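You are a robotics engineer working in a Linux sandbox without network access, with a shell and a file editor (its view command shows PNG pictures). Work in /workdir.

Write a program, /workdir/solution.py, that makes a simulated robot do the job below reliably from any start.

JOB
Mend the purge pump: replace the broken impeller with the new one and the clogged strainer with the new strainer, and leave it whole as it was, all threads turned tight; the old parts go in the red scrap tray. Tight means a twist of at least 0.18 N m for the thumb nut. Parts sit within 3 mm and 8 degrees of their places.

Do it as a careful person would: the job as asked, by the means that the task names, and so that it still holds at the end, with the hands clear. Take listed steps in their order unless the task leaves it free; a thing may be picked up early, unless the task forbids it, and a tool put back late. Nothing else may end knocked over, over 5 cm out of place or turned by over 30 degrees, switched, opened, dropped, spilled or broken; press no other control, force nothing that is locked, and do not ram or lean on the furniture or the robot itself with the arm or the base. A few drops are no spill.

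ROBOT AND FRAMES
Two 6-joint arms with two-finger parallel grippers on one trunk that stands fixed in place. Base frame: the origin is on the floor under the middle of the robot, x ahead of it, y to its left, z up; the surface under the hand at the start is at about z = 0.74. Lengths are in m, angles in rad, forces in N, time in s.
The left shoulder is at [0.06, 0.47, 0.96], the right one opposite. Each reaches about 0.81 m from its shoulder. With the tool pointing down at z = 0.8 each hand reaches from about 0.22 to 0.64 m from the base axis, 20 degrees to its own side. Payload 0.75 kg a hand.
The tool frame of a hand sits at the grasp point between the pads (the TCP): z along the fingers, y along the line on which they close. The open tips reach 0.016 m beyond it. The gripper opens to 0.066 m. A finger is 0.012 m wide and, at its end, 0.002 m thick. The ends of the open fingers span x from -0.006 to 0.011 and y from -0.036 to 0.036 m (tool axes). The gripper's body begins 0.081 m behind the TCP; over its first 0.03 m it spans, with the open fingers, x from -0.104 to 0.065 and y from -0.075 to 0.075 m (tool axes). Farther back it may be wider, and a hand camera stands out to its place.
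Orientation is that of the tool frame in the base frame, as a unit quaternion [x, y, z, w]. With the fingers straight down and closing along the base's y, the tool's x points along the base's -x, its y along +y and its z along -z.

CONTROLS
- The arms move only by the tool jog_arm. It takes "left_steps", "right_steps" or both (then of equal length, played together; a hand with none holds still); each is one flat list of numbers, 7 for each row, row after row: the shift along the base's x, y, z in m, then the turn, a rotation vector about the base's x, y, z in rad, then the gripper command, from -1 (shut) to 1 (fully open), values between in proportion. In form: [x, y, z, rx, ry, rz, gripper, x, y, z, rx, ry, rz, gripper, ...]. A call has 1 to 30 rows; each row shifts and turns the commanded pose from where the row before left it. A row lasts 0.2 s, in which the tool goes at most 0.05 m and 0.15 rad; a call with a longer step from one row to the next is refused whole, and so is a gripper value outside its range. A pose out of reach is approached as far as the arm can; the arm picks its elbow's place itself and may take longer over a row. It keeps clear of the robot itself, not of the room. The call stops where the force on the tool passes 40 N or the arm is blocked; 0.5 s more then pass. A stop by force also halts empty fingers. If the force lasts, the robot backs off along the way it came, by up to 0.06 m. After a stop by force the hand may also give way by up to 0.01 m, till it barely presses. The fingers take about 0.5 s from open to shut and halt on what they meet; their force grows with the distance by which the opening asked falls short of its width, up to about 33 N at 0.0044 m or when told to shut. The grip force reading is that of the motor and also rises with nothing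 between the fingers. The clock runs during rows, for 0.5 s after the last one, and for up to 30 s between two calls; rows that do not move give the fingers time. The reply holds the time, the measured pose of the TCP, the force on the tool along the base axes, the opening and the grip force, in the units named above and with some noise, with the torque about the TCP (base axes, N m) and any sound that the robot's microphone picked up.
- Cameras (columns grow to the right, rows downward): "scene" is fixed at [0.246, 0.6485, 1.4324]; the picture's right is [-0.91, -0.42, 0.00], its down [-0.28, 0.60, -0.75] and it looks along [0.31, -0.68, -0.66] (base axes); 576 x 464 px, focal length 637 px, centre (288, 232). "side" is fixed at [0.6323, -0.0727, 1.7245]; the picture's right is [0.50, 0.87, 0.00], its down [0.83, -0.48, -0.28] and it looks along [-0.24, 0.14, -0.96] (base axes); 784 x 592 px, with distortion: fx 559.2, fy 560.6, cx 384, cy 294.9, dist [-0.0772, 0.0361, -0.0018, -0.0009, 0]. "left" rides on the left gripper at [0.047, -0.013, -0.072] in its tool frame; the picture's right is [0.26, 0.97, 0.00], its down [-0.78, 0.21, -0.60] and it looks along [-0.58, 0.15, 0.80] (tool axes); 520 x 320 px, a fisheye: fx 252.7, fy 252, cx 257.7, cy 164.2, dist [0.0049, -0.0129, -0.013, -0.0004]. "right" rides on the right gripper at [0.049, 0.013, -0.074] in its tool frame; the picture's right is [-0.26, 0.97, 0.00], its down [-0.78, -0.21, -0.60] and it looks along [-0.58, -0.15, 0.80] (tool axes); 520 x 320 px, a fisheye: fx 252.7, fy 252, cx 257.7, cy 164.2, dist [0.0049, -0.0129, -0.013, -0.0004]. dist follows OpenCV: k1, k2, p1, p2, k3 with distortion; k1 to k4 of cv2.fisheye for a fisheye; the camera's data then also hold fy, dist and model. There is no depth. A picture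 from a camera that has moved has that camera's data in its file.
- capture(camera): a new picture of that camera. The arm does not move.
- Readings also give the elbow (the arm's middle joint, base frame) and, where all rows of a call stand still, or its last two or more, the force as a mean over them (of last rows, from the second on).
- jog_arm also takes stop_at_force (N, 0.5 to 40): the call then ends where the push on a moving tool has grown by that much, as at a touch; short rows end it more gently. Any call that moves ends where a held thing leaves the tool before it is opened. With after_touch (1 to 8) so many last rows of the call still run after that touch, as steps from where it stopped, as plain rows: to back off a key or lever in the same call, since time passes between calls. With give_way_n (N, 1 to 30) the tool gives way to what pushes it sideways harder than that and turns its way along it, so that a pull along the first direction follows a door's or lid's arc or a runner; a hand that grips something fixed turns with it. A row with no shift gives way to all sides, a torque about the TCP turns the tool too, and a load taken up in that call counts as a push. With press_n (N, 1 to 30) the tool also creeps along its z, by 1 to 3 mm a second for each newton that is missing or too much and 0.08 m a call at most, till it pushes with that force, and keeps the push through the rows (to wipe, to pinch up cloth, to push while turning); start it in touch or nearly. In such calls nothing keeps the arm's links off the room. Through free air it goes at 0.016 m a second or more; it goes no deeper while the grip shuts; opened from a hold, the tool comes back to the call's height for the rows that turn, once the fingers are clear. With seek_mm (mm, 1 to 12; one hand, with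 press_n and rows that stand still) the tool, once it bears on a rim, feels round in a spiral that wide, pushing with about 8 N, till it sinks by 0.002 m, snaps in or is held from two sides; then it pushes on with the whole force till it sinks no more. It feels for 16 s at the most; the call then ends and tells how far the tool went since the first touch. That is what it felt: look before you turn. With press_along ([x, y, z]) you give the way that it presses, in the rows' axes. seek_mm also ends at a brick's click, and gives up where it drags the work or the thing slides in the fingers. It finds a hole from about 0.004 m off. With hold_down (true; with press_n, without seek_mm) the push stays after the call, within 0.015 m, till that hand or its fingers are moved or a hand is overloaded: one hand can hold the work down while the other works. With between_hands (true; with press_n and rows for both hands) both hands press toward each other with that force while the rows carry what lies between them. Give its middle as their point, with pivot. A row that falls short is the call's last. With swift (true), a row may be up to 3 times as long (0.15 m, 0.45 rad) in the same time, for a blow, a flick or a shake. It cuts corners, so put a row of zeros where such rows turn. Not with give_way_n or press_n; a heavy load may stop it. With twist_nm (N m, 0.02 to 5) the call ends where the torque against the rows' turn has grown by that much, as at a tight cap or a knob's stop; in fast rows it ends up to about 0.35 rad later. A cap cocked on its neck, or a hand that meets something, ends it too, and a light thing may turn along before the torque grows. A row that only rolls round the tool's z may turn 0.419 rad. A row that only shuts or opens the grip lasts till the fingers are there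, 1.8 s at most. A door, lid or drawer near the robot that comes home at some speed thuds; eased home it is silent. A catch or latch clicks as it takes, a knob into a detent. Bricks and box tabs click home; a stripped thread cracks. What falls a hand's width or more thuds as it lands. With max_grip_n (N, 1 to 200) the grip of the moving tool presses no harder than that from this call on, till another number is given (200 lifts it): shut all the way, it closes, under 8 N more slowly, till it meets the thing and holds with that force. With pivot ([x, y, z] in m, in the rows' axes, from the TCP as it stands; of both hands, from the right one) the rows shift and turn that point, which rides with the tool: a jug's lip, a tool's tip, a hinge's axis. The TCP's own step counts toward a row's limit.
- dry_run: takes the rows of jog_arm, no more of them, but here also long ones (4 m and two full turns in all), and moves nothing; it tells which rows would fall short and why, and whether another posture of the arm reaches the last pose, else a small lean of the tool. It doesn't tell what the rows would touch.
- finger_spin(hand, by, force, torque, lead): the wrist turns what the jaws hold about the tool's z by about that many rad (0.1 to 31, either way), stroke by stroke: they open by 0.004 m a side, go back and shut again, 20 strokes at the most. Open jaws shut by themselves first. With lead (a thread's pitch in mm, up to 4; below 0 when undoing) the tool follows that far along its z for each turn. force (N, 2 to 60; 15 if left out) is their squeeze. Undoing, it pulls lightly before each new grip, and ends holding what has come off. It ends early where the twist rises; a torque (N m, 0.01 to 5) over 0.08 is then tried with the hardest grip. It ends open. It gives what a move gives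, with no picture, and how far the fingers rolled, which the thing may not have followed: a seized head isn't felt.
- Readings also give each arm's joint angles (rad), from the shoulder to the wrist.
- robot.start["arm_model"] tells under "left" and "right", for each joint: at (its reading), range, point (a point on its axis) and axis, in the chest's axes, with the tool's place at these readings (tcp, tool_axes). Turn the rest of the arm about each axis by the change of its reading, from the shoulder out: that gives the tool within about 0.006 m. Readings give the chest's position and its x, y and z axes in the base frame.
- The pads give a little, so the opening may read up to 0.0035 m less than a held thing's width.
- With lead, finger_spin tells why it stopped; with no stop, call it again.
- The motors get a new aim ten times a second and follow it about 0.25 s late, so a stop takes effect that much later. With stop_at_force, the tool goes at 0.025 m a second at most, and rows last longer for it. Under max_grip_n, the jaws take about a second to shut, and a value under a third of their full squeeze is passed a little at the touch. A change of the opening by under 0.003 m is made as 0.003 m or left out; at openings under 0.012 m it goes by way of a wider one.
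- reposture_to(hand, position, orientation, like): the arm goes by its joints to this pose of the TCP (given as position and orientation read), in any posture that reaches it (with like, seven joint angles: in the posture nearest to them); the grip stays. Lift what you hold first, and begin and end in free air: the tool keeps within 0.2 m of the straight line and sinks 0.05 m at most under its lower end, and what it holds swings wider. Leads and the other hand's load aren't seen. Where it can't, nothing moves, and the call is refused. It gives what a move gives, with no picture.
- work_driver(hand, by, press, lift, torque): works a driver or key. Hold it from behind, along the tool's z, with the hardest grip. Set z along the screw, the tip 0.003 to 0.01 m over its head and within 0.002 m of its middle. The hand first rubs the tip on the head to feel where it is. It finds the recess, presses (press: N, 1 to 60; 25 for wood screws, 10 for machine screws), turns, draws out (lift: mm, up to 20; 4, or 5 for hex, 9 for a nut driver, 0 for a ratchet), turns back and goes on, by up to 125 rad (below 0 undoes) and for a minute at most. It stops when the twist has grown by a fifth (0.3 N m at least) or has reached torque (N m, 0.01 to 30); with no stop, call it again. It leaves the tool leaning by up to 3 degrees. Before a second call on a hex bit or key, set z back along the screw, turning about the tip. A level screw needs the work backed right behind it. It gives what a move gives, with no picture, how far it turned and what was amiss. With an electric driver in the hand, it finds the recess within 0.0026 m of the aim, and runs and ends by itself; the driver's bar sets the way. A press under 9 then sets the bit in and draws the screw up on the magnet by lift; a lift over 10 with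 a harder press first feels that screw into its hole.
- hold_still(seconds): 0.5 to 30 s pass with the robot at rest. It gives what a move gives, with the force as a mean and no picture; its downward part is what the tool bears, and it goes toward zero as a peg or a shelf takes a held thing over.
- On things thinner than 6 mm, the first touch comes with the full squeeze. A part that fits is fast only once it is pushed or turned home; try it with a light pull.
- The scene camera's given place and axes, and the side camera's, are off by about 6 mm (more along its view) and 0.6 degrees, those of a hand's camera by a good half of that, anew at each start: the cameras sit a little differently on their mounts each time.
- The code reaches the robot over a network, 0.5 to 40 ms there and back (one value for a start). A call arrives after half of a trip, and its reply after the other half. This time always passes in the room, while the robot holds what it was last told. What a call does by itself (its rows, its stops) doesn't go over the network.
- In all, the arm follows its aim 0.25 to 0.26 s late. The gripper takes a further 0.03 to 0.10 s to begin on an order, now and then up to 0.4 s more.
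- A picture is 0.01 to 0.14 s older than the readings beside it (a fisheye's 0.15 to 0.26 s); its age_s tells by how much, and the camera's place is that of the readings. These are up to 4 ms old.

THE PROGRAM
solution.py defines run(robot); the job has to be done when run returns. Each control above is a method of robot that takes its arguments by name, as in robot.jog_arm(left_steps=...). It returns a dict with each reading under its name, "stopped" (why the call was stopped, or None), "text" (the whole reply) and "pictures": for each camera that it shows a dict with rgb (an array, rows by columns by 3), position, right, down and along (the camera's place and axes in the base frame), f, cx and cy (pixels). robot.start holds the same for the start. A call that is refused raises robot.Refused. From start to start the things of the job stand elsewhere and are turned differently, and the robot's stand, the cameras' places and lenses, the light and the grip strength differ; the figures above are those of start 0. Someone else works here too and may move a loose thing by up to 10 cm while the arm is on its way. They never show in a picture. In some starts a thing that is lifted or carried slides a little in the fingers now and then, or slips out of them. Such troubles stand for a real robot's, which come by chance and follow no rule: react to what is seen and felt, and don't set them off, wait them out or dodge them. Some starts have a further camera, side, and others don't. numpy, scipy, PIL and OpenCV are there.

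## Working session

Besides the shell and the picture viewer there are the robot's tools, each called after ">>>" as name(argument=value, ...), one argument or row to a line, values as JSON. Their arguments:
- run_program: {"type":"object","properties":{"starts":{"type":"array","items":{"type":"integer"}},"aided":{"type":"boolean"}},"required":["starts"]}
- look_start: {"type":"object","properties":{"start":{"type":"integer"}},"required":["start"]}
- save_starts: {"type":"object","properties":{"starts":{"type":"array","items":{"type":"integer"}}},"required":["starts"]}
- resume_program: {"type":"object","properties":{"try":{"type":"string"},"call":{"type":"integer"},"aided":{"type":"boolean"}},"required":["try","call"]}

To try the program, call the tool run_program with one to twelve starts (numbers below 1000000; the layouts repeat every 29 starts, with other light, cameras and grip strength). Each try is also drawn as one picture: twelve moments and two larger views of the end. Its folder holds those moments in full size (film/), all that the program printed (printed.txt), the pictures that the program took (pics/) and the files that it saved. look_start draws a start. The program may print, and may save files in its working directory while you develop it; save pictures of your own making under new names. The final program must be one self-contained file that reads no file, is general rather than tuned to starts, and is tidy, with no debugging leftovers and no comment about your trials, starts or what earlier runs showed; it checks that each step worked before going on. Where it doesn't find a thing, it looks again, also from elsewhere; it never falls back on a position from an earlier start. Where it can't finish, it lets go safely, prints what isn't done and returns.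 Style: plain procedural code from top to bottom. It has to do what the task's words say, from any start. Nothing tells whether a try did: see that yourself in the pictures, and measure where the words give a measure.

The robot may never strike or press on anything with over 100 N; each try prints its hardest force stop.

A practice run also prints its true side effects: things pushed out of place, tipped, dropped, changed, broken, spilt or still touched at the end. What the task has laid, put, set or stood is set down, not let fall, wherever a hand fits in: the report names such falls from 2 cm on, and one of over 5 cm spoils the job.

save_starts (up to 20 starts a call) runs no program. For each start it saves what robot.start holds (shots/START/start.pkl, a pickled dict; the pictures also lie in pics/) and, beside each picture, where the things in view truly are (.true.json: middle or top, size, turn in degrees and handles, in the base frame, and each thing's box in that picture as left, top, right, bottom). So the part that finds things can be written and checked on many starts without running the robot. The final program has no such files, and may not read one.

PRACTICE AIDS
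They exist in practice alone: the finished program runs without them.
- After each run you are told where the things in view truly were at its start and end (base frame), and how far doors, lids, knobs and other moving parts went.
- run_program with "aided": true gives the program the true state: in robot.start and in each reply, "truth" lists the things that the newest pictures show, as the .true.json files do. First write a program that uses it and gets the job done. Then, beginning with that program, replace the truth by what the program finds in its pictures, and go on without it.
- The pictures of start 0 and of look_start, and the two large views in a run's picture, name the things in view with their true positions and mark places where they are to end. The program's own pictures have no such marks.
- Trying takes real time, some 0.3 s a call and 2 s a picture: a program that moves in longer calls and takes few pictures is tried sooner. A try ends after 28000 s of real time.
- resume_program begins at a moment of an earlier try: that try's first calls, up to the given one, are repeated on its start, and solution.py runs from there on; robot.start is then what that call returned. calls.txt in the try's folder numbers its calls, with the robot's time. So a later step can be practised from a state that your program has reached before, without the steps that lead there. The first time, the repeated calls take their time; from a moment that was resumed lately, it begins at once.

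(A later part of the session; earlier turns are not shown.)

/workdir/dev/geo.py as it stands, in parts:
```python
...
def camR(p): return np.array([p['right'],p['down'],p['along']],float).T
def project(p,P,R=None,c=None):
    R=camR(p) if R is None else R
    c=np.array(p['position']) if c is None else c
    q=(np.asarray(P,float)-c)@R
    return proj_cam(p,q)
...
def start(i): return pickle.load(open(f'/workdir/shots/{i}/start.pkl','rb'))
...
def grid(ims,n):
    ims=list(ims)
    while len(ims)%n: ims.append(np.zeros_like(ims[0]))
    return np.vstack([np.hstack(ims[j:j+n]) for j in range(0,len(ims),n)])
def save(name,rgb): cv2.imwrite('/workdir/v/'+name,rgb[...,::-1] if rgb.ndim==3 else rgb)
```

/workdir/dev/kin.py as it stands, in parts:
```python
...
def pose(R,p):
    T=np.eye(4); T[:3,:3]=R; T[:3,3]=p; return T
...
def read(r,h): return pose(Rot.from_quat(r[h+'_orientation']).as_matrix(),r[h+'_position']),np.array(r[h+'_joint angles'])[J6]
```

View /workdir/v/a.png

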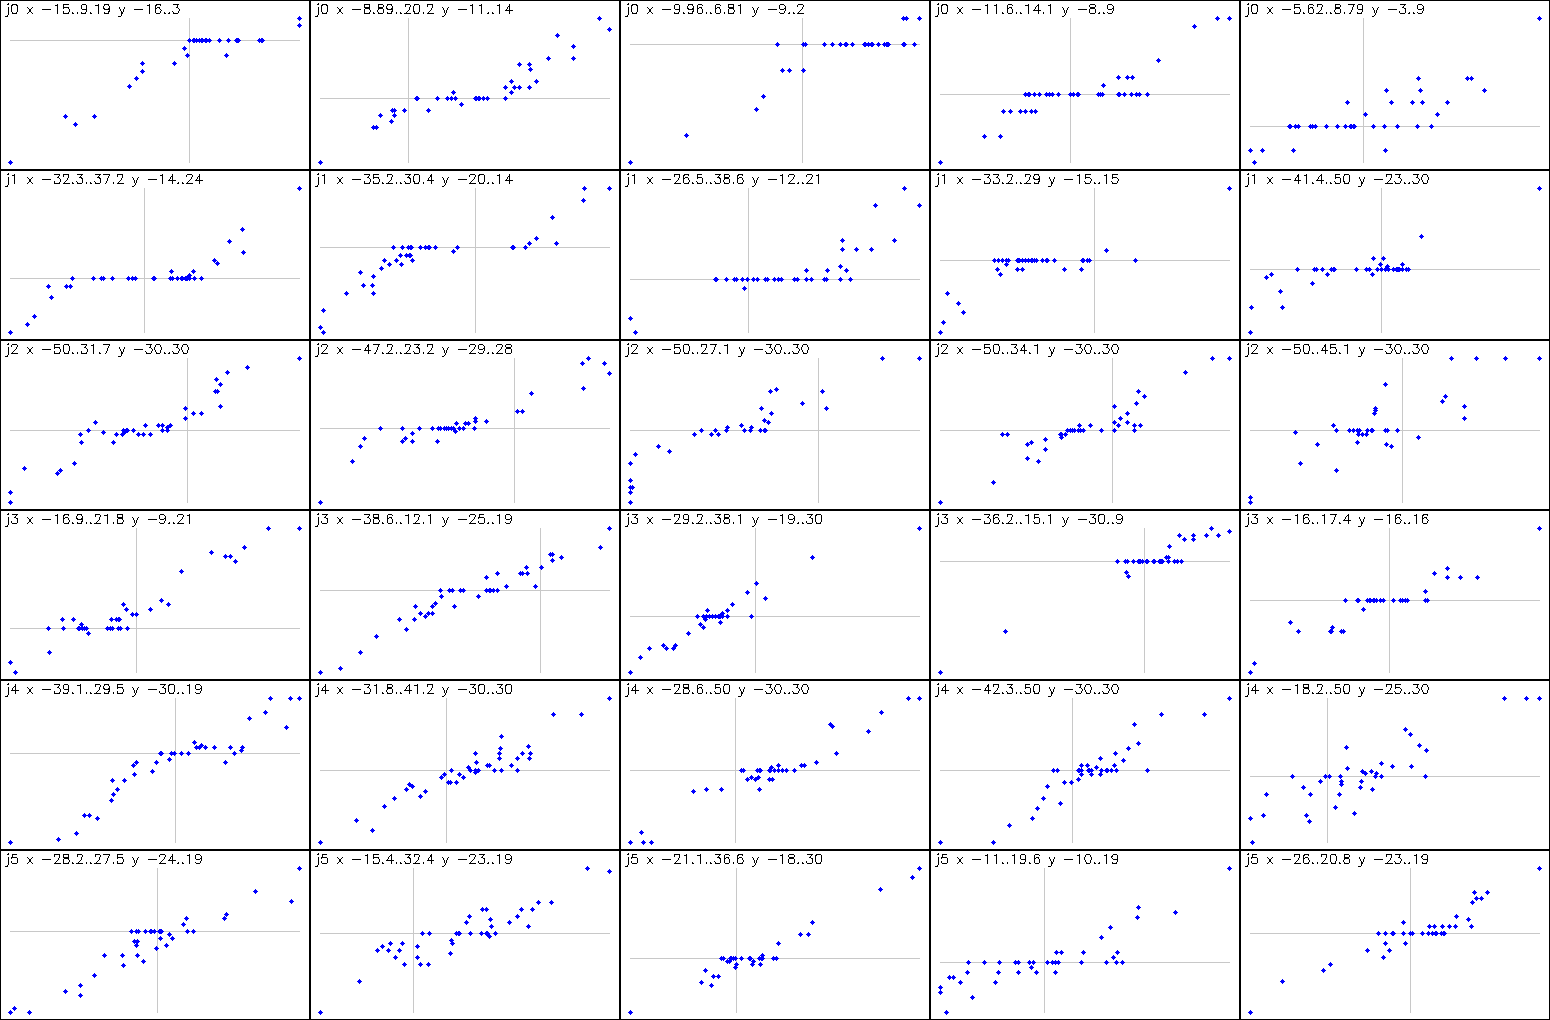

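```bash
cd /workdir/dev; python3 -c "
from geo import *
from kin import *
np.set_printoptions(precision=4,suppress=True,linewidth=200)
s,L=pickle.load(open(f'../runs/004_start4/log.pkl','rb'))
ims=[]
for tag,h,p,r in L:
    if tag=='fing':
        T,q=read(r,h); M=np.linalg.inv(T)@pose(camR(p),p['position']); w=r[h+'_width']; print(h,w,M[:3].T.ravel())
        im=cv2.resize((255*(p['rgb']/255.)**0.6).astype(np.uint8),None,fx=2,fy=2,interpolation=cv2.INTER_CUBIC)
        for sg in(-1,1):
          for x in(-.006,.006):
            for z in (0.016,0,-0.02):
              u=project(p,(T@[x,sg*w/2,z,1])[:3]); cv2.circle(im,tuple(int(v) for v in u*2),2,(255,0,0),-1)
        for x in range(0,520,20): cv2.line(im,(2*x,0),(2*x,12 if x%100 else 30),(0,0,255))
        for y in range(0,320,20): cv2.line(im,(0,2*y),(12 if y%100 else 30,2*y),(0,255,255))
        ims.append(im)
save('a.png',cv2.resize(grid([ims[0],ims[1],ims[2],ims[4]],2),None,fx=.8,fy=.8,interpolation=cv2.INTER_AREA))
for i in (0,5,11,17,25):
  s=start(i)
  for h in('left','right'):
    p=s['pictures'][h]; T,q=read(s,h); M=np.linalg.inv(T)@pose(camR(p),p['position']); print(i,h,M[:3].T.ravel(),p['f'],p['cx'],p['rgb'].shape)
print({(p['f'],p['cx'],p['rgb'].shape) for i in range(29) for h,p in start(i)['pictures'].items() if h in('left','right')})
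"
```

```text
left 0.0659 [ 0.2566  0.9665  0.0017 -0.7752  0.2068 -0.5969 -0.5772  0.1518  0.8024  0.0477 -0.0138 -0.0745]
left 0.033 [ 0.2557  0.9668 -0.     -0.7758  0.2052 -0.5966 -0.5768  0.1525  0.8025  0.0477 -0.0139 -0.0745]
left 0.0122 [ 0.2574  0.9663  0.0009 -0.7756  0.207  -0.5963 -0.5764  0.1527  0.8028  0.0477 -0.0137 -0.0746]
right 0.0659 [-0.2556  0.9667  0.0004 -0.7764 -0.205  -0.596  -0.5761 -0.1527  0.803   0.0491  0.0125 -0.0742]
right 0.033 [-0.2554  0.9668 -0.0002 -0.7767 -0.2053 -0.5955 -0.5758 -0.152   0.8033  0.049   0.0124 -0.0743]
right 0.0122 [-0.2551  0.9669 -0.0003 -0.7764 -0.205  -0.5959 -0.5763 -0.1517  0.803   0.0494  0.0127 -0.0743]
0 left [ 0.2565  0.9666 -0.0011 -0.7757  0.2052 -0.597  -0.5766  0.1539  0.8023  0.0463 -0.0141 -0.0725] 252.7 257.7 (320, 520, 3)
0 right [-0.2561  0.9666  0.0003 -0.776  -0.2055 -0.5963 -0.5763 -0.153   0.8028  0.0489  0.0126 -0.0746] 252.7 257.7 (320, 520, 3)
5 left [ 0.2575  0.9662 -0.0006 -0.7739  0.206  -0.5988 -0.5784  0.1547  0.8009  0.0494 -0.0141 -0.0747] 252.7 257.7 (320, 520, 3)
5 right [-0.257   0.9664 -0.0014 -0.7751 -0.207  -0.5969 -0.5772 -0.1522  0.8023  0.049   0.0128 -0.0745] 252.7 257.7 (320, 520, 3)
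11 left [ 0.2568  0.9664 -0.0003 -0.7754  0.2058 -0.5971 -0.577   0.1535  0.8021  0.0479 -0.0122 -0.0744] 252.7 257.7 (320, 520, 3)
11 right [-0.2572  0.9664  0.0019 -0.7758 -0.2052 -0.5967 -0.5763 -0.1549  0.8024  0.0481  0.0127 -0.0743] 252.7 257.7 (320, 520, 3)
17 left [ 0.2552  0.9669  0.0009 -0.7773  0.2057 -0.5945 -0.575   0.1509  0.8041  0.0476 -0.0123 -0.0747] 252.7 257.7 (320, 520, 3)
17 right [-0.2568  0.9664  0.0008 -0.7757 -0.2057 -0.5967 -0.5764 -0.1539  0.8026  0.0483  0.0125 -0.0747] 252.7 257.7 (320, 520, 3)
25 left [ 0.2573  0.9663 -0.0008 -0.7771  0.2065 -0.5946 -0.5744  0.1536  0.8041  0.0472 -0.0133 -0.0747] 252.7 257.7 (320, 520, 3)
25 right [-0.2569  0.9664  0.0012 -0.777  -0.2058 -0.5949 -0.5747 -0.1538  0.8038  0.0485  0.0127 -0.0745] 252.7 257.7 (320, 520, 3)
{(252.7, 257.7, (320, 520, 3))}
```

View /workdir/v/a.png

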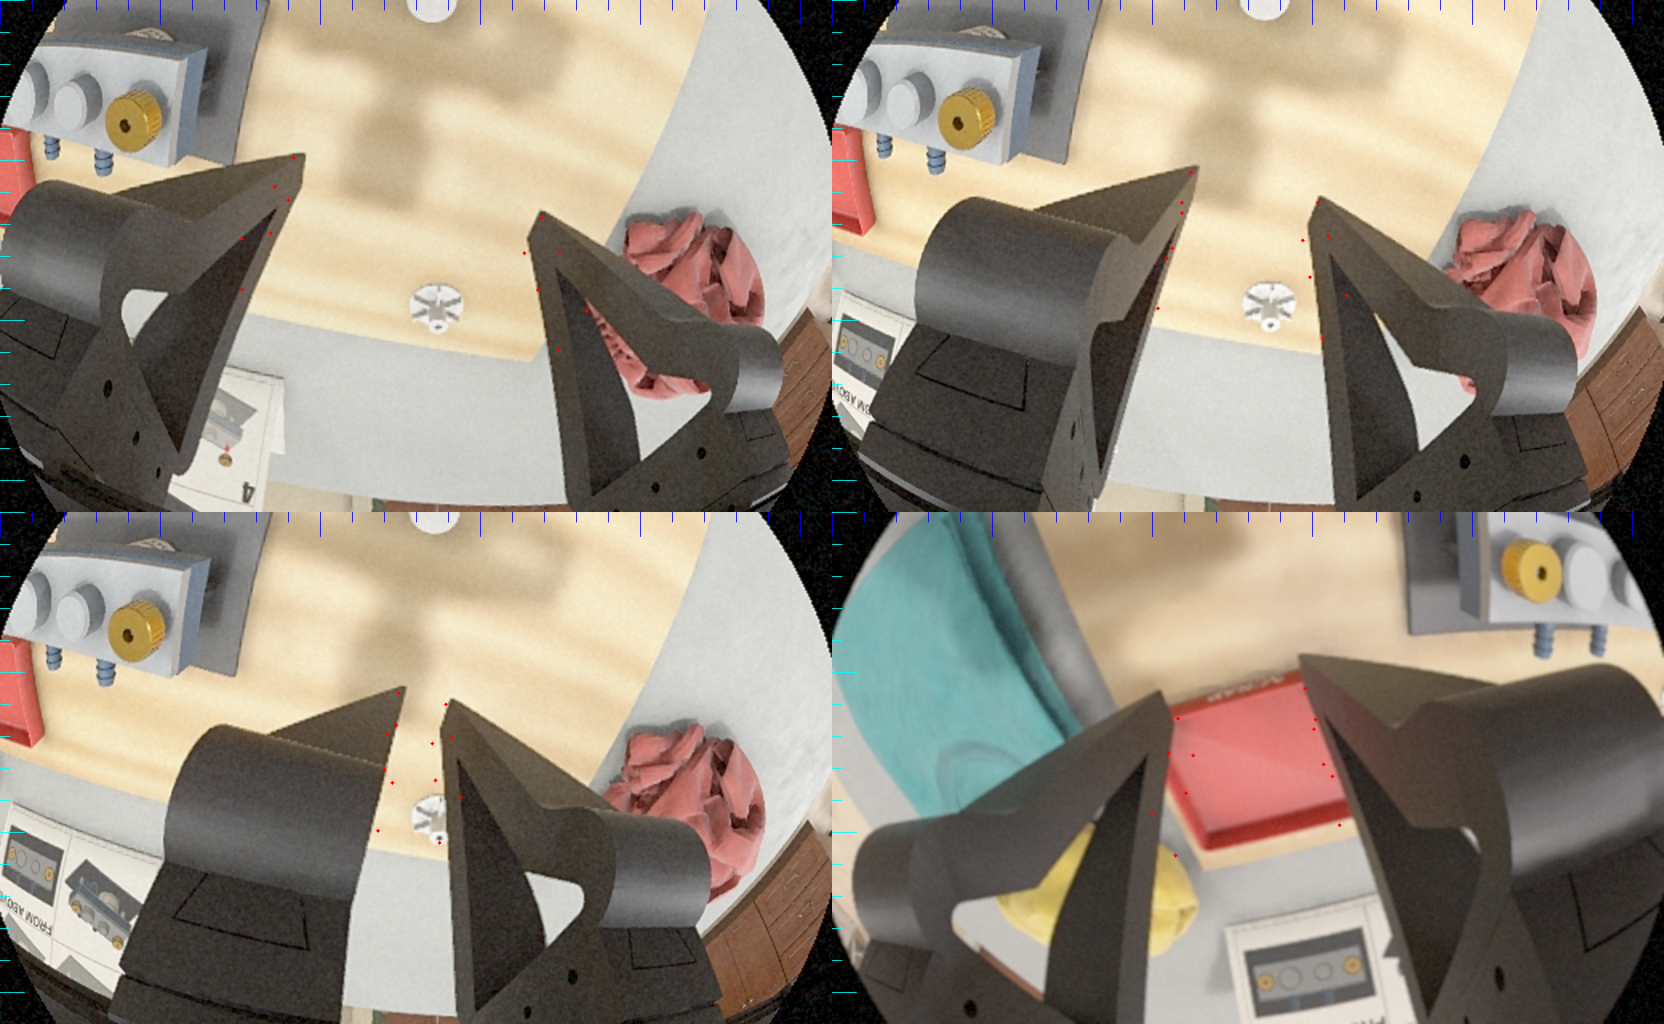

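```bash
cd /workdir/dev; cat > vis.py <<'E'
import numpy as np, cv2
from kin import *
inv=np.linalg.inv
def apply(T,P): return np.asarray(P,float)@T[:3,:3].T+T[:3,3]
def camera(pic): return pose(Rot.from_matrix(np.array([pic['right'],pic['down'],pic['along']],float).T).as_matrix(),pic['position'])
def pixels(pic,q):
    if pic.get('model')=='fisheye':
        r=np.hypot(q[...,0],q[...,1])+1e-12; a=np.arctan2(r,q[...,2]); k=pic['dist']; s=np.minimum(a*a,1.7)
        d=a*(1+s*(k[0]+s*(k[1]+s*(k[2]+s*k[3]))))/r
        x,y=q[...,0]*d,q[...,1]*d
    else:
        z=np.maximum(q[...,2],1e-3); x,y=q[...,0]/z,q[...,1]/z
        if 'dist' in pic:
            k1,k2,p1,p2,k3=pic['dist']; r2=x*x+y*y; s=1+r2*(k1+r2*(k2+r2*k3))
            x,y=x*s+2*p1*x*y+p2*(r2+2*x*x), y*s+p1*(r2+2*y*y)+2*p2*x*y
    return np.stack([pic['cx']+pic['f']*x,pic['cy']+pic.get('fy',pic['f'])*y],-1)
def rays(pic,uv):
    uv=np.asarray(uv,float); K=np.array([[pic['f'],0,pic['cx']],[0,pic.get('fy',pic['f']),pic['cy']],[0,0,1]])
    if pic.get('model')=='fisheye': n=cv2.fisheye.undistortPoints(uv.reshape(-1,1,2),K,np.array(pic['dist'],float))
    else: n=cv2.undistortPoints(uv.reshape(-1,1,2),K,np.array(pic.get('dist',np.zeros(5)),float))
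    d=np.c_[n.reshape(-1,2),np.ones(len(n))]
    return (d/np.linalg.norm(d,axis=1)[:,None]).reshape(uv.shape[:-1]+(3,))
E
python3 -c "
from geo import *
from vis import *
np.set_printoptions(precision=4,suppress=True,linewidth=200)
s,L=pickle.load(open(f'../runs/004_start4/log.pkl','rb'))
tag,h,p,r=[x for x in L if x[0]=='fing'][0]
M=inv(read(r,h)[0])@camera(p); c=M[:3,3]
ray=lambda u:M[:3,:3]@rays(p,np.array(u)/1.6)
def ony(u,y): d=ray(u); return c+d*(y-c[1])/d[1]
def tri(us,ys):
    A=[];b=[]
    for u,y in zip(us,ys):
        d=ray(u); Q=np.eye(3)-np.outer(d,d); A.append(Q); b.append(Q@(c-[0,y,0]))
    return np.linalg.lstsq(np.vstack(A),np.hstack(b),rcond=None)[0]
ys=np.array([.033,.0165,.0061])
print('A-',tri([(305,153),(1199-832,166),(406,687-512)],-ys),'A+',tri([(541,210),(1319-832,196),(451,698-512)],ys),'B+',tri([(527,240),(1309-832,228),(441,730-512)],ys))
print('C-',tri([(190,467),(1108-832,480)],-ys))
print('hole apex+',tri([(557,267),(1328-832,257),(457,758-512)],ys))
print('knuckle outer top -',tri([(50,181),(975-832,197),(220,725-512)],-ys),' bottom',tri([(8,245),(918-832,308),(168,860-512)],-ys))
print('body corner-',tri([(858-832,442),(120,975-512)],-ys[1:]))
print('notch+',tri([(660,318),(1425-832,305),(540,805-512)],ys))
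print('knuckle outer +',tri([(765,332),(1560-832,325),(690,828-512)],ys),tri([(775,408),(1567-832,412),(700,925-512)],ys))
for u in [(302,183),(190,467),(277,207),(135,208),(100,300),(190,222)]: print(ony(u,-.033))
for u in [(527,240),(568,503),(660,318),(720,325),(738,370)]: print(ony(u,.033))
# outer near edge
for nm,E,yy in(('-',[((305,153),(115,190)),((367,166),(1033-832,208)),((406,175),(268,734-512))],-ys),('+',[((541,210),(705,322)),((487,196),(1483-832,310)),((451,186),(607,808-512))],ys)):
    N=np.array([np.cross(ray(a),ray(b)) for a,b in E]); N/=np.linalg.norm(N,axis=1)[:,None]; u,sv,vt=np.linalg.svd(N); print(nm,sv,vt[2]/vt[2][2])
"
```

```text
A- [0.0054 0.0016 0.0219] A+ [0.0053 0.0017 0.0222] B+ [-0.0055  0.0025  0.0231]
C- [-0.025  -0.0033 -0.0487]
hole apex+ [-0.0004  0.0033  0.0028]
knuckle outer top - [ 0.0237 -0.0225 -0.0397]  bottom [ 0.0203 -0.0217 -0.0533]
body corner- [ 0.0202 -0.0208 -0.068 ]
notch+ [ 0.0142  0.0094 -0.0287]
knuckle outer + [ 0.0227  0.0312 -0.038 ] [ 0.0171  0.029  -0.0526]
[-0.0093 -0.033   0.033 ]
[-0.0148 -0.033  -0.0531]
[-0.0014 -0.033   0.0041]
[ 0.0291 -0.033  -0.0492]
[ 0.025  -0.033  -0.0565]
[ 0.0212 -0.033  -0.0388]
[-0.0031  0.033   0.0185]
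[-0.0156  0.033  -0.0514]
[ 0.0198  0.033  -0.0363]
[ 0.0278  0.033  -0.046 ]
[ 0.0267  0.033  -0.053 ]
- [1.7244 0.1621 0.0007] [-0.2117  0.4365  1.    ]
+ [1.7307 0.0673 0.0016] [-0.1746 -0.5042  1.    ]
```

```bash
cd /workdir/dev; cat >> vis.py <<'E'
def step(d): return pose(rot(d[3:]),d[:3])
def tones(pic):
    rgb=cv2.GaussianBlur(pic['rgb'].astype(np.float32),(0,0),0.7)
    return np.dstack([rgb.mean(2),rgb[...,0]-rgb[...,2]])
def sample(img,uv):
    uv=uv.astype(np.float32)
    return cv2.remap(img,uv[...,0],uv[...,1],cv2.INTER_LINEAR,borderMode=cv2.BORDER_REPLICATE)
def lens_mask(pic):
    h,w=pic['rgb'].shape[:2]; m=np.zeros((h,w),np.uint8); m[2:-2,2:-2]=1
    if pic.get('model')=='fisheye':
        v,u=np.mgrid[:h,:w]; m[np.hypot(u-pic['cx'],v-pic['cy'])>262]=0
    return m
def trace(pic,free,T,P,D,sign):
    """image points and normals of the edge points that the picture shows"""
    uv=pixels(pic,apply(T,P)); t=pixels(pic,apply(T,P+1e-4*D))-uv
    t/=np.linalg.norm(t,axis=1)[:,None]+1e-12
    n=np.c_[-t[:,1],t[:,0]]
    i=np.clip(np.round(uv).astype(int),0,np.array(free.shape[::-1])-1)
    ok=free[i[:,1],i[:,0]]>0
    return ok,uv,n
def profile(img,uv,n,sign,reach):
    t=np.arange(-reach-1,reach+1.01,0.5); tang=np.c_[n[:,1],-n[:,0]]
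    line=uv[:,None]+t[:,None]*n[:,None]
    p=sum(sample(img,line+k*tang[:,None]) for k in(-1.5,0,1.5))/3
    g=p[:,2:]-p[:,:-2]; m=cv2.blur(p,(17,1),borderType=cv2.BORDER_REPLICATE)[:,1:-1]
    level=m[...,0]+30
    g=np.stack([g[...,0]/level,(g[...,1]-g[...,0]*m[...,1]/level)/level],-1)
    c=np.where(sign[:,None]!=0,g*sign[:,None],0.8*np.abs(g))
    return t[1:-1],np.maximum(c.sum(-1),0)
def peaks(t,s,count=3):
    a,b,c=s[:,:-2],s[:,1:-1],s[:,2:]
    h=np.where((b>a)&(b>=c),b,0); k=np.argsort(-h,axis=1)[:,:count]
    at=t[1:-1]+0.25*(a-c)/np.minimum(a-2*b+c,-1e-9)
    return np.take_along_axis(at,k,1),np.take_along_axis(h,k,1)
def fit(pic,img,free,edges,A,B,sigma,d=None,reaches=(8,4,2.5),detail=False):
    sigma=np.array(sigma,float); d=np.zeros(6) if d is None else np.array(d,float)
    for reach in reaches:
        T=A@step(d)@B
        P,D,sign=edges(inv(T)[:3,3])[:3]
        ok,uv,n=trace(pic,free,T,P,D,sign)
        if ok.sum()<8: return d,0.,None
        P,uv,n,sign=P[ok],uv[ok],n[ok],sign[ok]
        at,h=peaks(*profile(img,uv,n,sign,reach))
        trust=h**2/(h**2+0.025**2)*np.sqrt(h/(h[:,:1]+1e-9))
        off=lambda d:((pixels(pic,apply(A@step(d)@B,P))-uv)*n).sum(1)
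        J=np.array([off(d+1e-5*e)/1e-5 for e in np.eye(6)]).T*sigma
        for width in np.geomspace(reach*0.6,max(0.8,reach*0.2),6):
            r=at-off(d)[:,None]; w=trust/(1+(r/width)**2)**2
            k=w.argmax(1)[:,None]; r,w=np.take_along_axis(r,k,1)[:,0],np.take_along_axis(w,k,1)[:,0]
            H=(J.T*w)@J/(2*width)**2+np.eye(6)
            d=d+sigma*np.linalg.solve(H,(J.T*w)@r/(2*width)**2-d/np.maximum(sigma,1e-9))
    return d,w.mean(),dict(ok=ok,uv=uv+n*off(d)[:,None],n=n,w=w,r=r,hit=uv+n*np.take_along_axis(at,k,1),sd=sigma*np.sqrt(np.diag(inv(H))))
def draw(pic,info,f=3,gamma=0.75):
    im=cv2.resize((255*(pic['rgb']/255.)**gamma).astype(np.uint8),None,fx=f,fy=f,interpolation=cv2.INTER_CUBIC)
    for i in (info if isinstance(info,list) else [info]):
      if i:
        for u,w in zip(i['uv'],i['w']): cv2.circle(im,tuple(int(round(v*16)) for v in (u+.5)*f-.5),16 if f>1.5 else 8,(0,255,0) if w>0.35 else (255,0,0),-1,cv2.LINE_AA,4)
    return im
E
cat > fing.py <<'E'
from geo import *
from vis import *
from scipy.optimize import least_squares
np.set_printoptions(precision=2,suppress=True,linewidth=200)
# per finger: near outer edge (x,y at z=.016 and z=-.02), far inner edge (x,y at z=.016, z=-.045), tip (y,z)
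G0=np.array([.0045,.001,.0115,.017, -.004,0,-.015,0, 0,.018])
def fedges(G,w,h):
    P=[];D=[];S=[];I=[]
    for sg in(-1,1):
        def seg(a,b,n,pol,i,lo=0,hi=1):
            a=np.array([a[0],sg*(w/2+a[1]),a[2]]);b=np.array([b[0],sg*(w/2+b[1]),b[2]])
            for t in np.linspace(lo,hi,n): P.append(a+(b-a)*t); D.append((b-a)/np.linalg.norm(b-a)); S.append([pol*sg,0]); I.append(i)
        seg((G[0],G[1],.016),(G[2],G[3],-.02),20,-1,0,0.02,0.85)
        near=(sg<0)==(h=='left')
        if not near or w>0.045:
            seg((G[4],G[5],.016),(G[6],G[7],-.045),24,1,1,0.03,1)
            seg((.002,G[8],G[9]),(-.002,G[8],G[9]),4,1,2)
    return np.array(P),np.array(D),np.array(S),np.array(I)
if __name__=='__main__':
    groups=[]
    import sys
    for f in sorted(glob.glob('../runs/004_start*/log.pkl')):
        s,L=pickle.load(open(f,'rb'))
        for h in('left','right'):
            V=[(p,r[h+'_width']) for tag,hh,p,r in L if tag=='fing' and hh==h]
            M=np.mean([inv(read(r,h)[0])@camera(p) for tag,hh,p,r in L if tag in('fing','cap') and hh==h],0)
            groups.append((h,M,V))
    for i in range(29):
        s=start(i)
        if i in(0,4,10,22): continue
        for h in('left','right'): groups.append((h,inv(read(s,h)[0])@camera(s['pictures'][h]),[(s['pictures'][h],s[h+'_width'])]))
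    NOM={h:np.mean([g[1] for g in groups if g[0]==h],0) for h in('left','right')}
    np.set_printoptions(precision=4); print(NOM); np.set_printoptions(precision=2)
    sig=np.array([.002]*3+[.005]*3); G=G0.copy(); ds=[np.zeros(6) for g in groups]
    for it in range(5):
        H=np.eye(len(G))/.01**2; b=np.zeros(len(G)); ims=[]; rms=[]; back=[]
        for gi,(h,M,V) in enumerate(groups):
            M=NOM[h]; obs=[]
            for p,w in V:
                d,sc,info=fit(p,tones(p),lens_mask(p),lambda c:fedges(G,w,h),np.eye(4),inv(M),sig*3,ds[gi],reaches=(22,10,4,3) if it<2 else (5,3))
                obs.append((p,w,info)); ims.append(draw(p,info,1))
            def res(G,d): return np.hstack([((pixels(p,apply(step(d)@inv(M),fedges(G,w,h)[0][i['ok']]))-i['hit'])*i['n']).sum(1)*np.sqrt(i['w']) for p,w,i in obs])/0.5
            d=ds[gi]; r=res(G,d)
            Jd=np.array([(res(G,d+1e-6*e)-r)/1e-6 for e in np.eye(6)]).T; Jg=np.array([(res(G+1e-6*e,d)-r)/1e-6 for e in np.eye(len(G))]).T
            Hd=inv(Jd.T@Jd+np.diag(sig**-2.)); bd=-Jd.T@r-d/sig**2; X=Jg.T@Jd
            H+=Jg.T@Jg-X@Hd@X.T; b+=-Jg.T@r-X@Hd@bd; back.append((Hd,bd,X)); rms.append(r.std()*.5)
        dG=np.linalg.solve(H,b); G+=dG
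        ds=[d+Hd@(bd-X.T@dG) for d,(Hd,bd,X) in zip(ds,back)]
        print(it,G*1000,np.sqrt(np.diag(inv(H)))*1000,np.array(rms[:8]),np.mean(rms))
    print(np.array(ds[:8])*1000); print(np.std(ds,0)*1000,np.mean(ds[::2],0)*1000,np.mean(ds[1::2],0)*1000)
    save('a.png',grid(ims[:9],3))
E
python3 fing.py
```

```text
{'left': array([[ 0.2568, -0.7758, -0.5764,  0.0484],
       [ 0.9665,  0.206 ,  0.1533, -0.0128],
       [-0.0002, -0.5964,  0.8027, -0.0745],
       [ 0.    ,  0.    ,  0.    ,  1.    ]]), 'right': array([[-0.2563, -0.7759, -0.5764,  0.0485],
       [ 0.9666, -0.2055, -0.1532,  0.0129],
       [ 0.0005, -0.5965,  0.8026, -0.0745],
       [ 0.    ,  0.    ,  0.    ,  1.    ]])}
0 [  5.97  -3.13  14.48   8.88  -0.56   0.43 -18.63   4.21   2.83  18.03] [0.28 0.17 0.27 0.18 0.3  0.06 0.29 0.07 0.07 0.36] [ 4.66  8.14 10.33  1.43  3.01 10.12  6.89  4.59] 6.440495857754019
1 [  8.75   0.66  16.3   15.7   -0.64  -0.01 -22.16   5.65   2.21  24.74] [0.28 0.17 0.27 0.18 0.31 0.07 0.29 0.05 0.08 0.39] [1.09 0.82 1.78 0.64 0.51 0.89 1.05 6.77] 0.6840385060261973
2 [  8.14   1.59  15.44  17.04  -1.14  -0.06 -23.26   6.     2.16  24.88] [0.28 0.15 0.27 0.16 0.3  0.06 0.29 0.05 0.08 0.38] [0.53 0.35 0.27 0.37 0.36 0.28 0.4  1.37] 0.24090470597456526
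3 [  8.09   1.81  15.34  17.3   -1.15  -0.08 -23.38   6.04   2.1   24.78] [0.28 0.16 0.27 0.17 0.3  0.06 0.29 0.05 0.08 0.38] [0.17 0.21 0.16 0.16 0.18 0.19 0.21 0.61] 0.16036133717525963
4 [  8.08   1.83  15.32  17.32  -1.14  -0.09 -23.39   6.04   2.05  24.57] [0.28 0.16 0.27 0.17 0.3  0.06 0.29 0.05 0.08 0.39] [0.15 0.2  0.15 0.15 0.18 0.19 0.21 0.47] 0.15731046291355272
[[  1.95  -0.99   8.36  -3.41  -4.5    1.56]
 [  1.08  -0.88   1.8    6.37   1.07   3.21]
 [  0.79  -4.29   1.78  -6.01  -4.92   2.66]
 [ -0.32   1.97   4.16  -4.32  -3.14  -5.33]
 [ -1.97   1.32   2.08  -1.44  -9.4   -3.73]
 [  3.34  -2.67   0.27  -1.99   6.15  -1.35]
 [  3.21  -2.08   7.63  -2.37  -8.99  -7.52]
 [ -3.17  -0.29 -10.76  -1.36  13.99  -0.38]]
[1.84 1.95 3.9  3.37 4.56 4.17] [ 0.05 -0.35  1.42  0.16 -4.26 -0.14] [ 0.6   0.14 -1.24  0.98  1.76 -1.35]
```

View /workdir/v/a.png

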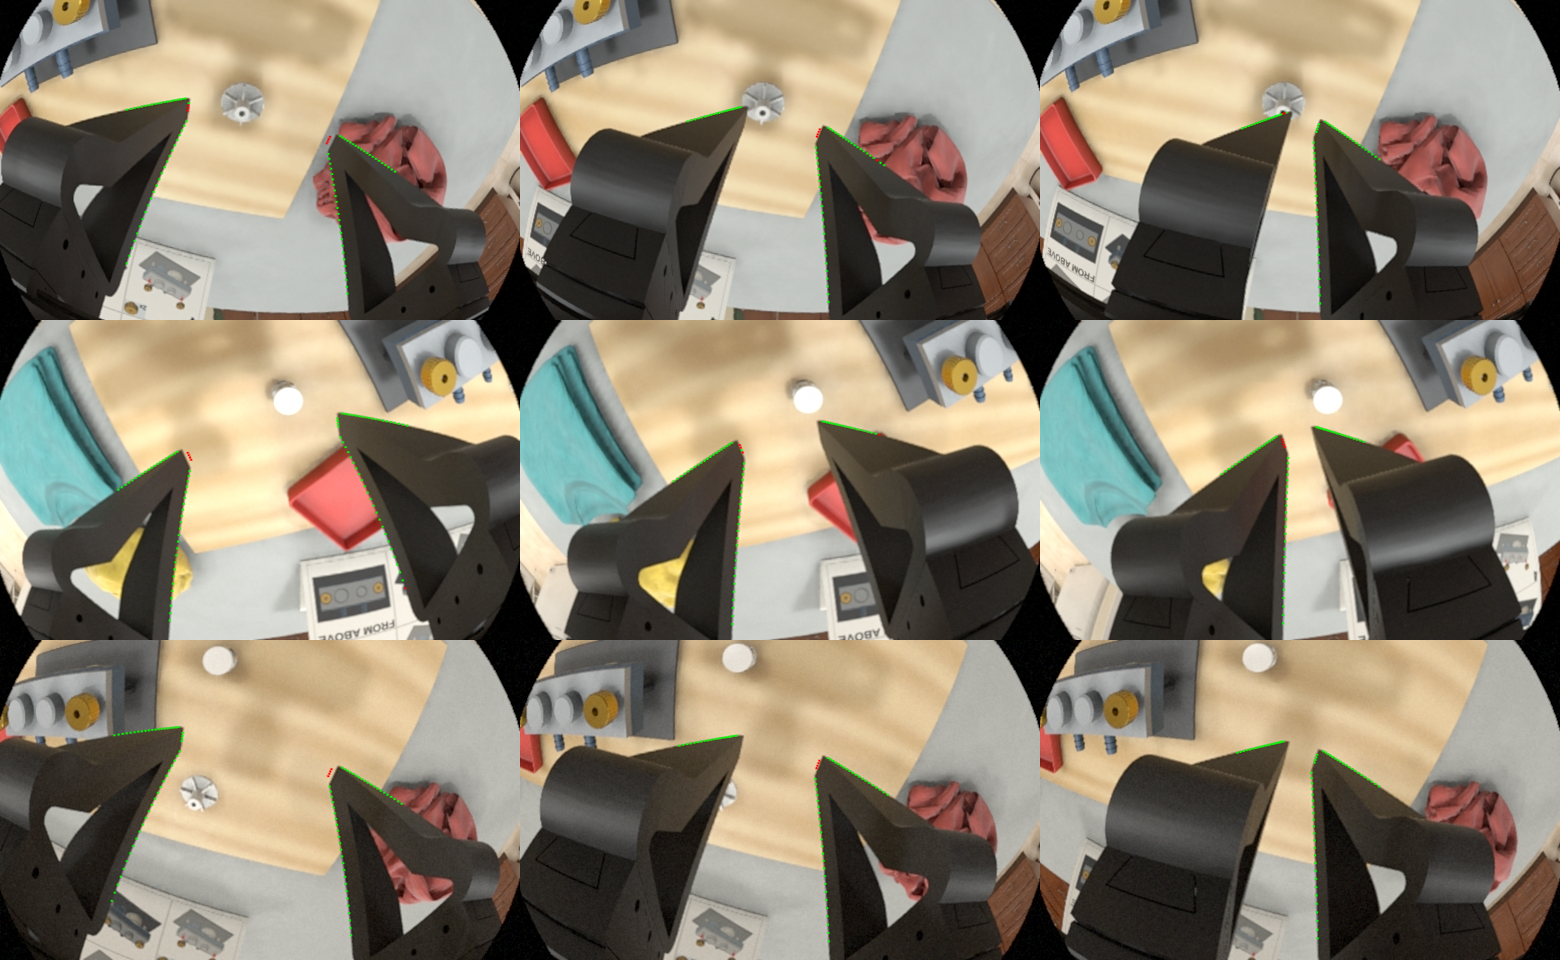

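```bash
cd /workdir/dev; sed -i 's/^G0=.*/G0=np.array([.008,.0018,.0153,.0173, -.0011,0,-.0234,.006, 0,.016])/; s/seg((.002,G\[8\],G\[9\]),(-.002,G\[8\],G\[9\]),4,1,2)/seg((.006,G[8],G[9]),(.001,G[8],G[9]),5,1,2)/; s/sig\*3,ds/sig*2,ds/' fing.py; python3 fing.py | tail -12; python3 - <<'E'
import cv2
im=cv2.imread('/workdir/v/a.png'); cv2.imwrite('/workdir/v/a.png',im[:640,:1040])
E
```

```text
2 [  8.41   1.22  15.61  16.9   -1.63   0.35 -24.09   6.59   0.43  16.31] [0.28 0.16 0.27 0.17 0.3  0.06 0.29 0.05 0.04 0.29] [1.   0.24 0.27 0.29 0.32 0.3  0.88 0.27] 0.20649439799651811
3 [  8.43   1.25  15.63  16.92  -1.65   0.36 -24.11   6.6    0.44  16.38] [0.28 0.16 0.27 0.17 0.3  0.06 0.29 0.05 0.04 0.29] [1.   0.24 0.27 0.29 0.3  0.31 0.87 0.27] 0.18634119801365154
4 [  8.44   1.25  15.63  16.93  -1.65   0.36 -24.11   6.6    0.43  16.36] [0.28 0.16 0.27 0.17 0.3  0.06 0.29 0.05 0.04 0.29] [1.   0.24 0.26 0.29 0.3  0.31 0.87 0.27] 0.18550660793560306
[[  1.25   1.41   1.68   4.56 -10.11  -3.89]
 [  1.52  -1.11   2.63   5.27  -2.45   4.15]
 [  0.37  -4.4    2.44  -6.7   -1.24   2.2 ]
 [  0.14   1.83   4.91  -4.9   -7.3   -4.79]
 [ -2.56   1.1    2.92  -2.54  -4.52  -4.53]
 [  3.92  -2.9    1.03  -3.41   1.53  -0.64]
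 [  2.26   0.36   0.78   4.12 -13.15 -13.83]
 [ -2.34  -4.25  -6.42  -3.55   3.85   1.39]]
[1.85 2.05 3.43 3.3  5.55 4.35] [ 0.25 -0.01  1.16  0.74 -6.05 -0.15] [ 0.44  0.07 -0.82  0.9   3.14 -2.22]
```

View /workdir/v/a.png

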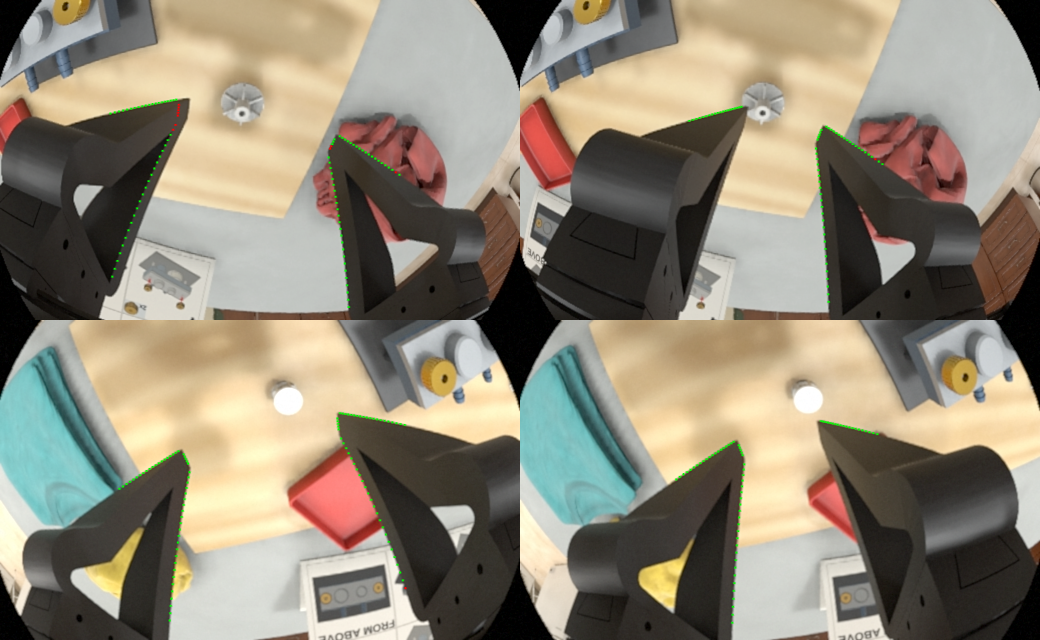

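```bash
cd /workdir/dev; cat >> vis.py <<'E'
def search(pic,img,free,edges,A,B,sigma,count=6000,keep=4,knee=0.06,blurs=(4,2.5,1.5),most=140):
    rng=np.random.default_rng(0); sigma=np.array(sigma,float)
    T=A@B
    P,D,sign=edges(inv(T)[:3,3])[:3]
    k=rng.permutation(len(P))[:most]; P,D,sign=P[k],D[k],sign[k]
    n=trace(pic,free,T,P,D,sign)[2].astype(np.float32); P=apply(B,P)
    tone=np.dstack([np.log(img[...,0]+30),img[...,1]/(img[...,0]+30)])
    tries=rng.normal(size=(count,6))*sigma; tries[0]=0; spread=0.2
    for blur in blurs:
        soft=cv2.GaussianBlur(tone,(0,0),0.8)
        g=np.dstack([cv2.GaussianBlur(np.gradient(soft,axis=a)*free[...,None],(0,0),blur) for a in(1,0)])*(2.5*blur)
        g[free==0]=0
        R=A[:3,:3]@Rot.from_rotvec(tries[:,3:]).as_matrix()
        q=(P@R.transpose(0,2,1)+apply(A,tries[:,:3])[:,None]).astype(np.float32)
        uv=pixels(pic,q); v=sample(g,uv); v=v[...,:2]*n[:,:1]+v[...,2:]*n[:,1:]
        c=np.maximum(np.where(sign!=0,v*sign,0.5*np.abs(v)).sum(-1),0)
        score=(c*c/(c*c+knee**2)).mean(1)-0.002*((tries/np.maximum(sigma,1e-9))**2).sum(1)
        best=[]
        for i in np.argsort(-score)[:600]:
            if not best or np.abs(uv[best]-uv[i]).mean((1,2)).min()>blur*0.8: best.append(i)
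            if len(best)==20: break
        found=tries[best]
        noise=rng.normal(size=(count//60,len(found),6))*sigma*spread; noise[0]=0
        tries=(found+noise).reshape(-1,6); spread*=0.45
    return found[:keep]
def locate(pic,img,free,edges,A,B,sigma,reaches=(6,3,2.5),**kw):
    fits=[fit(pic,img,free,edges,A,B,sigma,d,reaches) for d in search(pic,img,free,edges,A,B,sigma,**kw)]
    return max(fits,key=lambda f:f[2]['w'].sum()*f[1] if f[2] else 0)
E
python3 - <<'E'
import re
s=open('fing.py').read()
s=s.replace("d,sc,info=fit(p,tones(p),lens_mask(p),lambda c:fedges(G,w,h),np.eye(4),inv(M),sig*2,ds[gi],reaches=(22,10,4,3) if it<2 else (5,3))",
"""if it==0 and w>0.06: ds[gi]=locate(p,tones(p),lens_mask(p),lambda c:fedges(G,w,h),np.eye(4),inv(M),sig*1.6,knee=0.5,keep=1,count=3000)[0]
                d,sc,info=fit(p,tones(p),lens_mask(p),lambda c:fedges(G,w,h),np.eye(4),inv(M),sig*3,ds[gi],reaches=(4,3))""")
s=s.replace("sig=np.array([.002]*3+[.005]*3)","sig=np.array([.002,.002,.003]+[.005]*3)").replace('range(5)','range(3)')
open('fing.py','w').write(s)
E
time python3 fing.py | tail -11
```

```text
1 [  8.05   2.02  15.28  17.53  -1.36  -0.08 -23.53   6.02  -0.01  15.95] [0.3  0.18 0.3  0.19 0.39 0.06 0.38 0.06 0.04 0.37] [0.13 0.17 0.13 0.15 0.16 0.16 0.16 0.15] 0.14654755448186524
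2 [  8.05   2.03  15.28  17.53  -1.36  -0.08 -23.53   6.02  -0.    15.94] [0.3  0.18 0.3  0.19 0.39 0.06 0.38 0.06 0.04 0.37] [0.13 0.17 0.12 0.14 0.16 0.16 0.15 0.15] 0.14337595588224866
[[ 2.01 -0.77  7.9  -2.94 -4.99  1.43]
 [ 0.96 -0.75  1.51  6.53  2.14  3.75]
 [ 0.82 -4.07  1.32 -5.57 -4.91  2.81]
 [-0.35  2.19  3.64 -4.05 -3.08 -5.39]
 [-1.92  1.46  1.74 -1.52 -9.67 -3.97]
 [ 3.28 -2.57 -0.05 -2.45  6.48 -1.43]
 [ 3.26 -1.87  7.19 -1.84 -9.71 -8.33]
 [-2.78 -3.96 -7.45 -2.4   7.51  1.06]]
[1.86 2.02 3.88 3.29 3.94 3.82] [-0.04 -0.27  1.21  0.18 -3.77 -0.56] [ 0.64  0.15 -1.5   0.78  1.13 -1.29]
real	0m10.849s
user	0m10.734s
sys	0m0.354s
```

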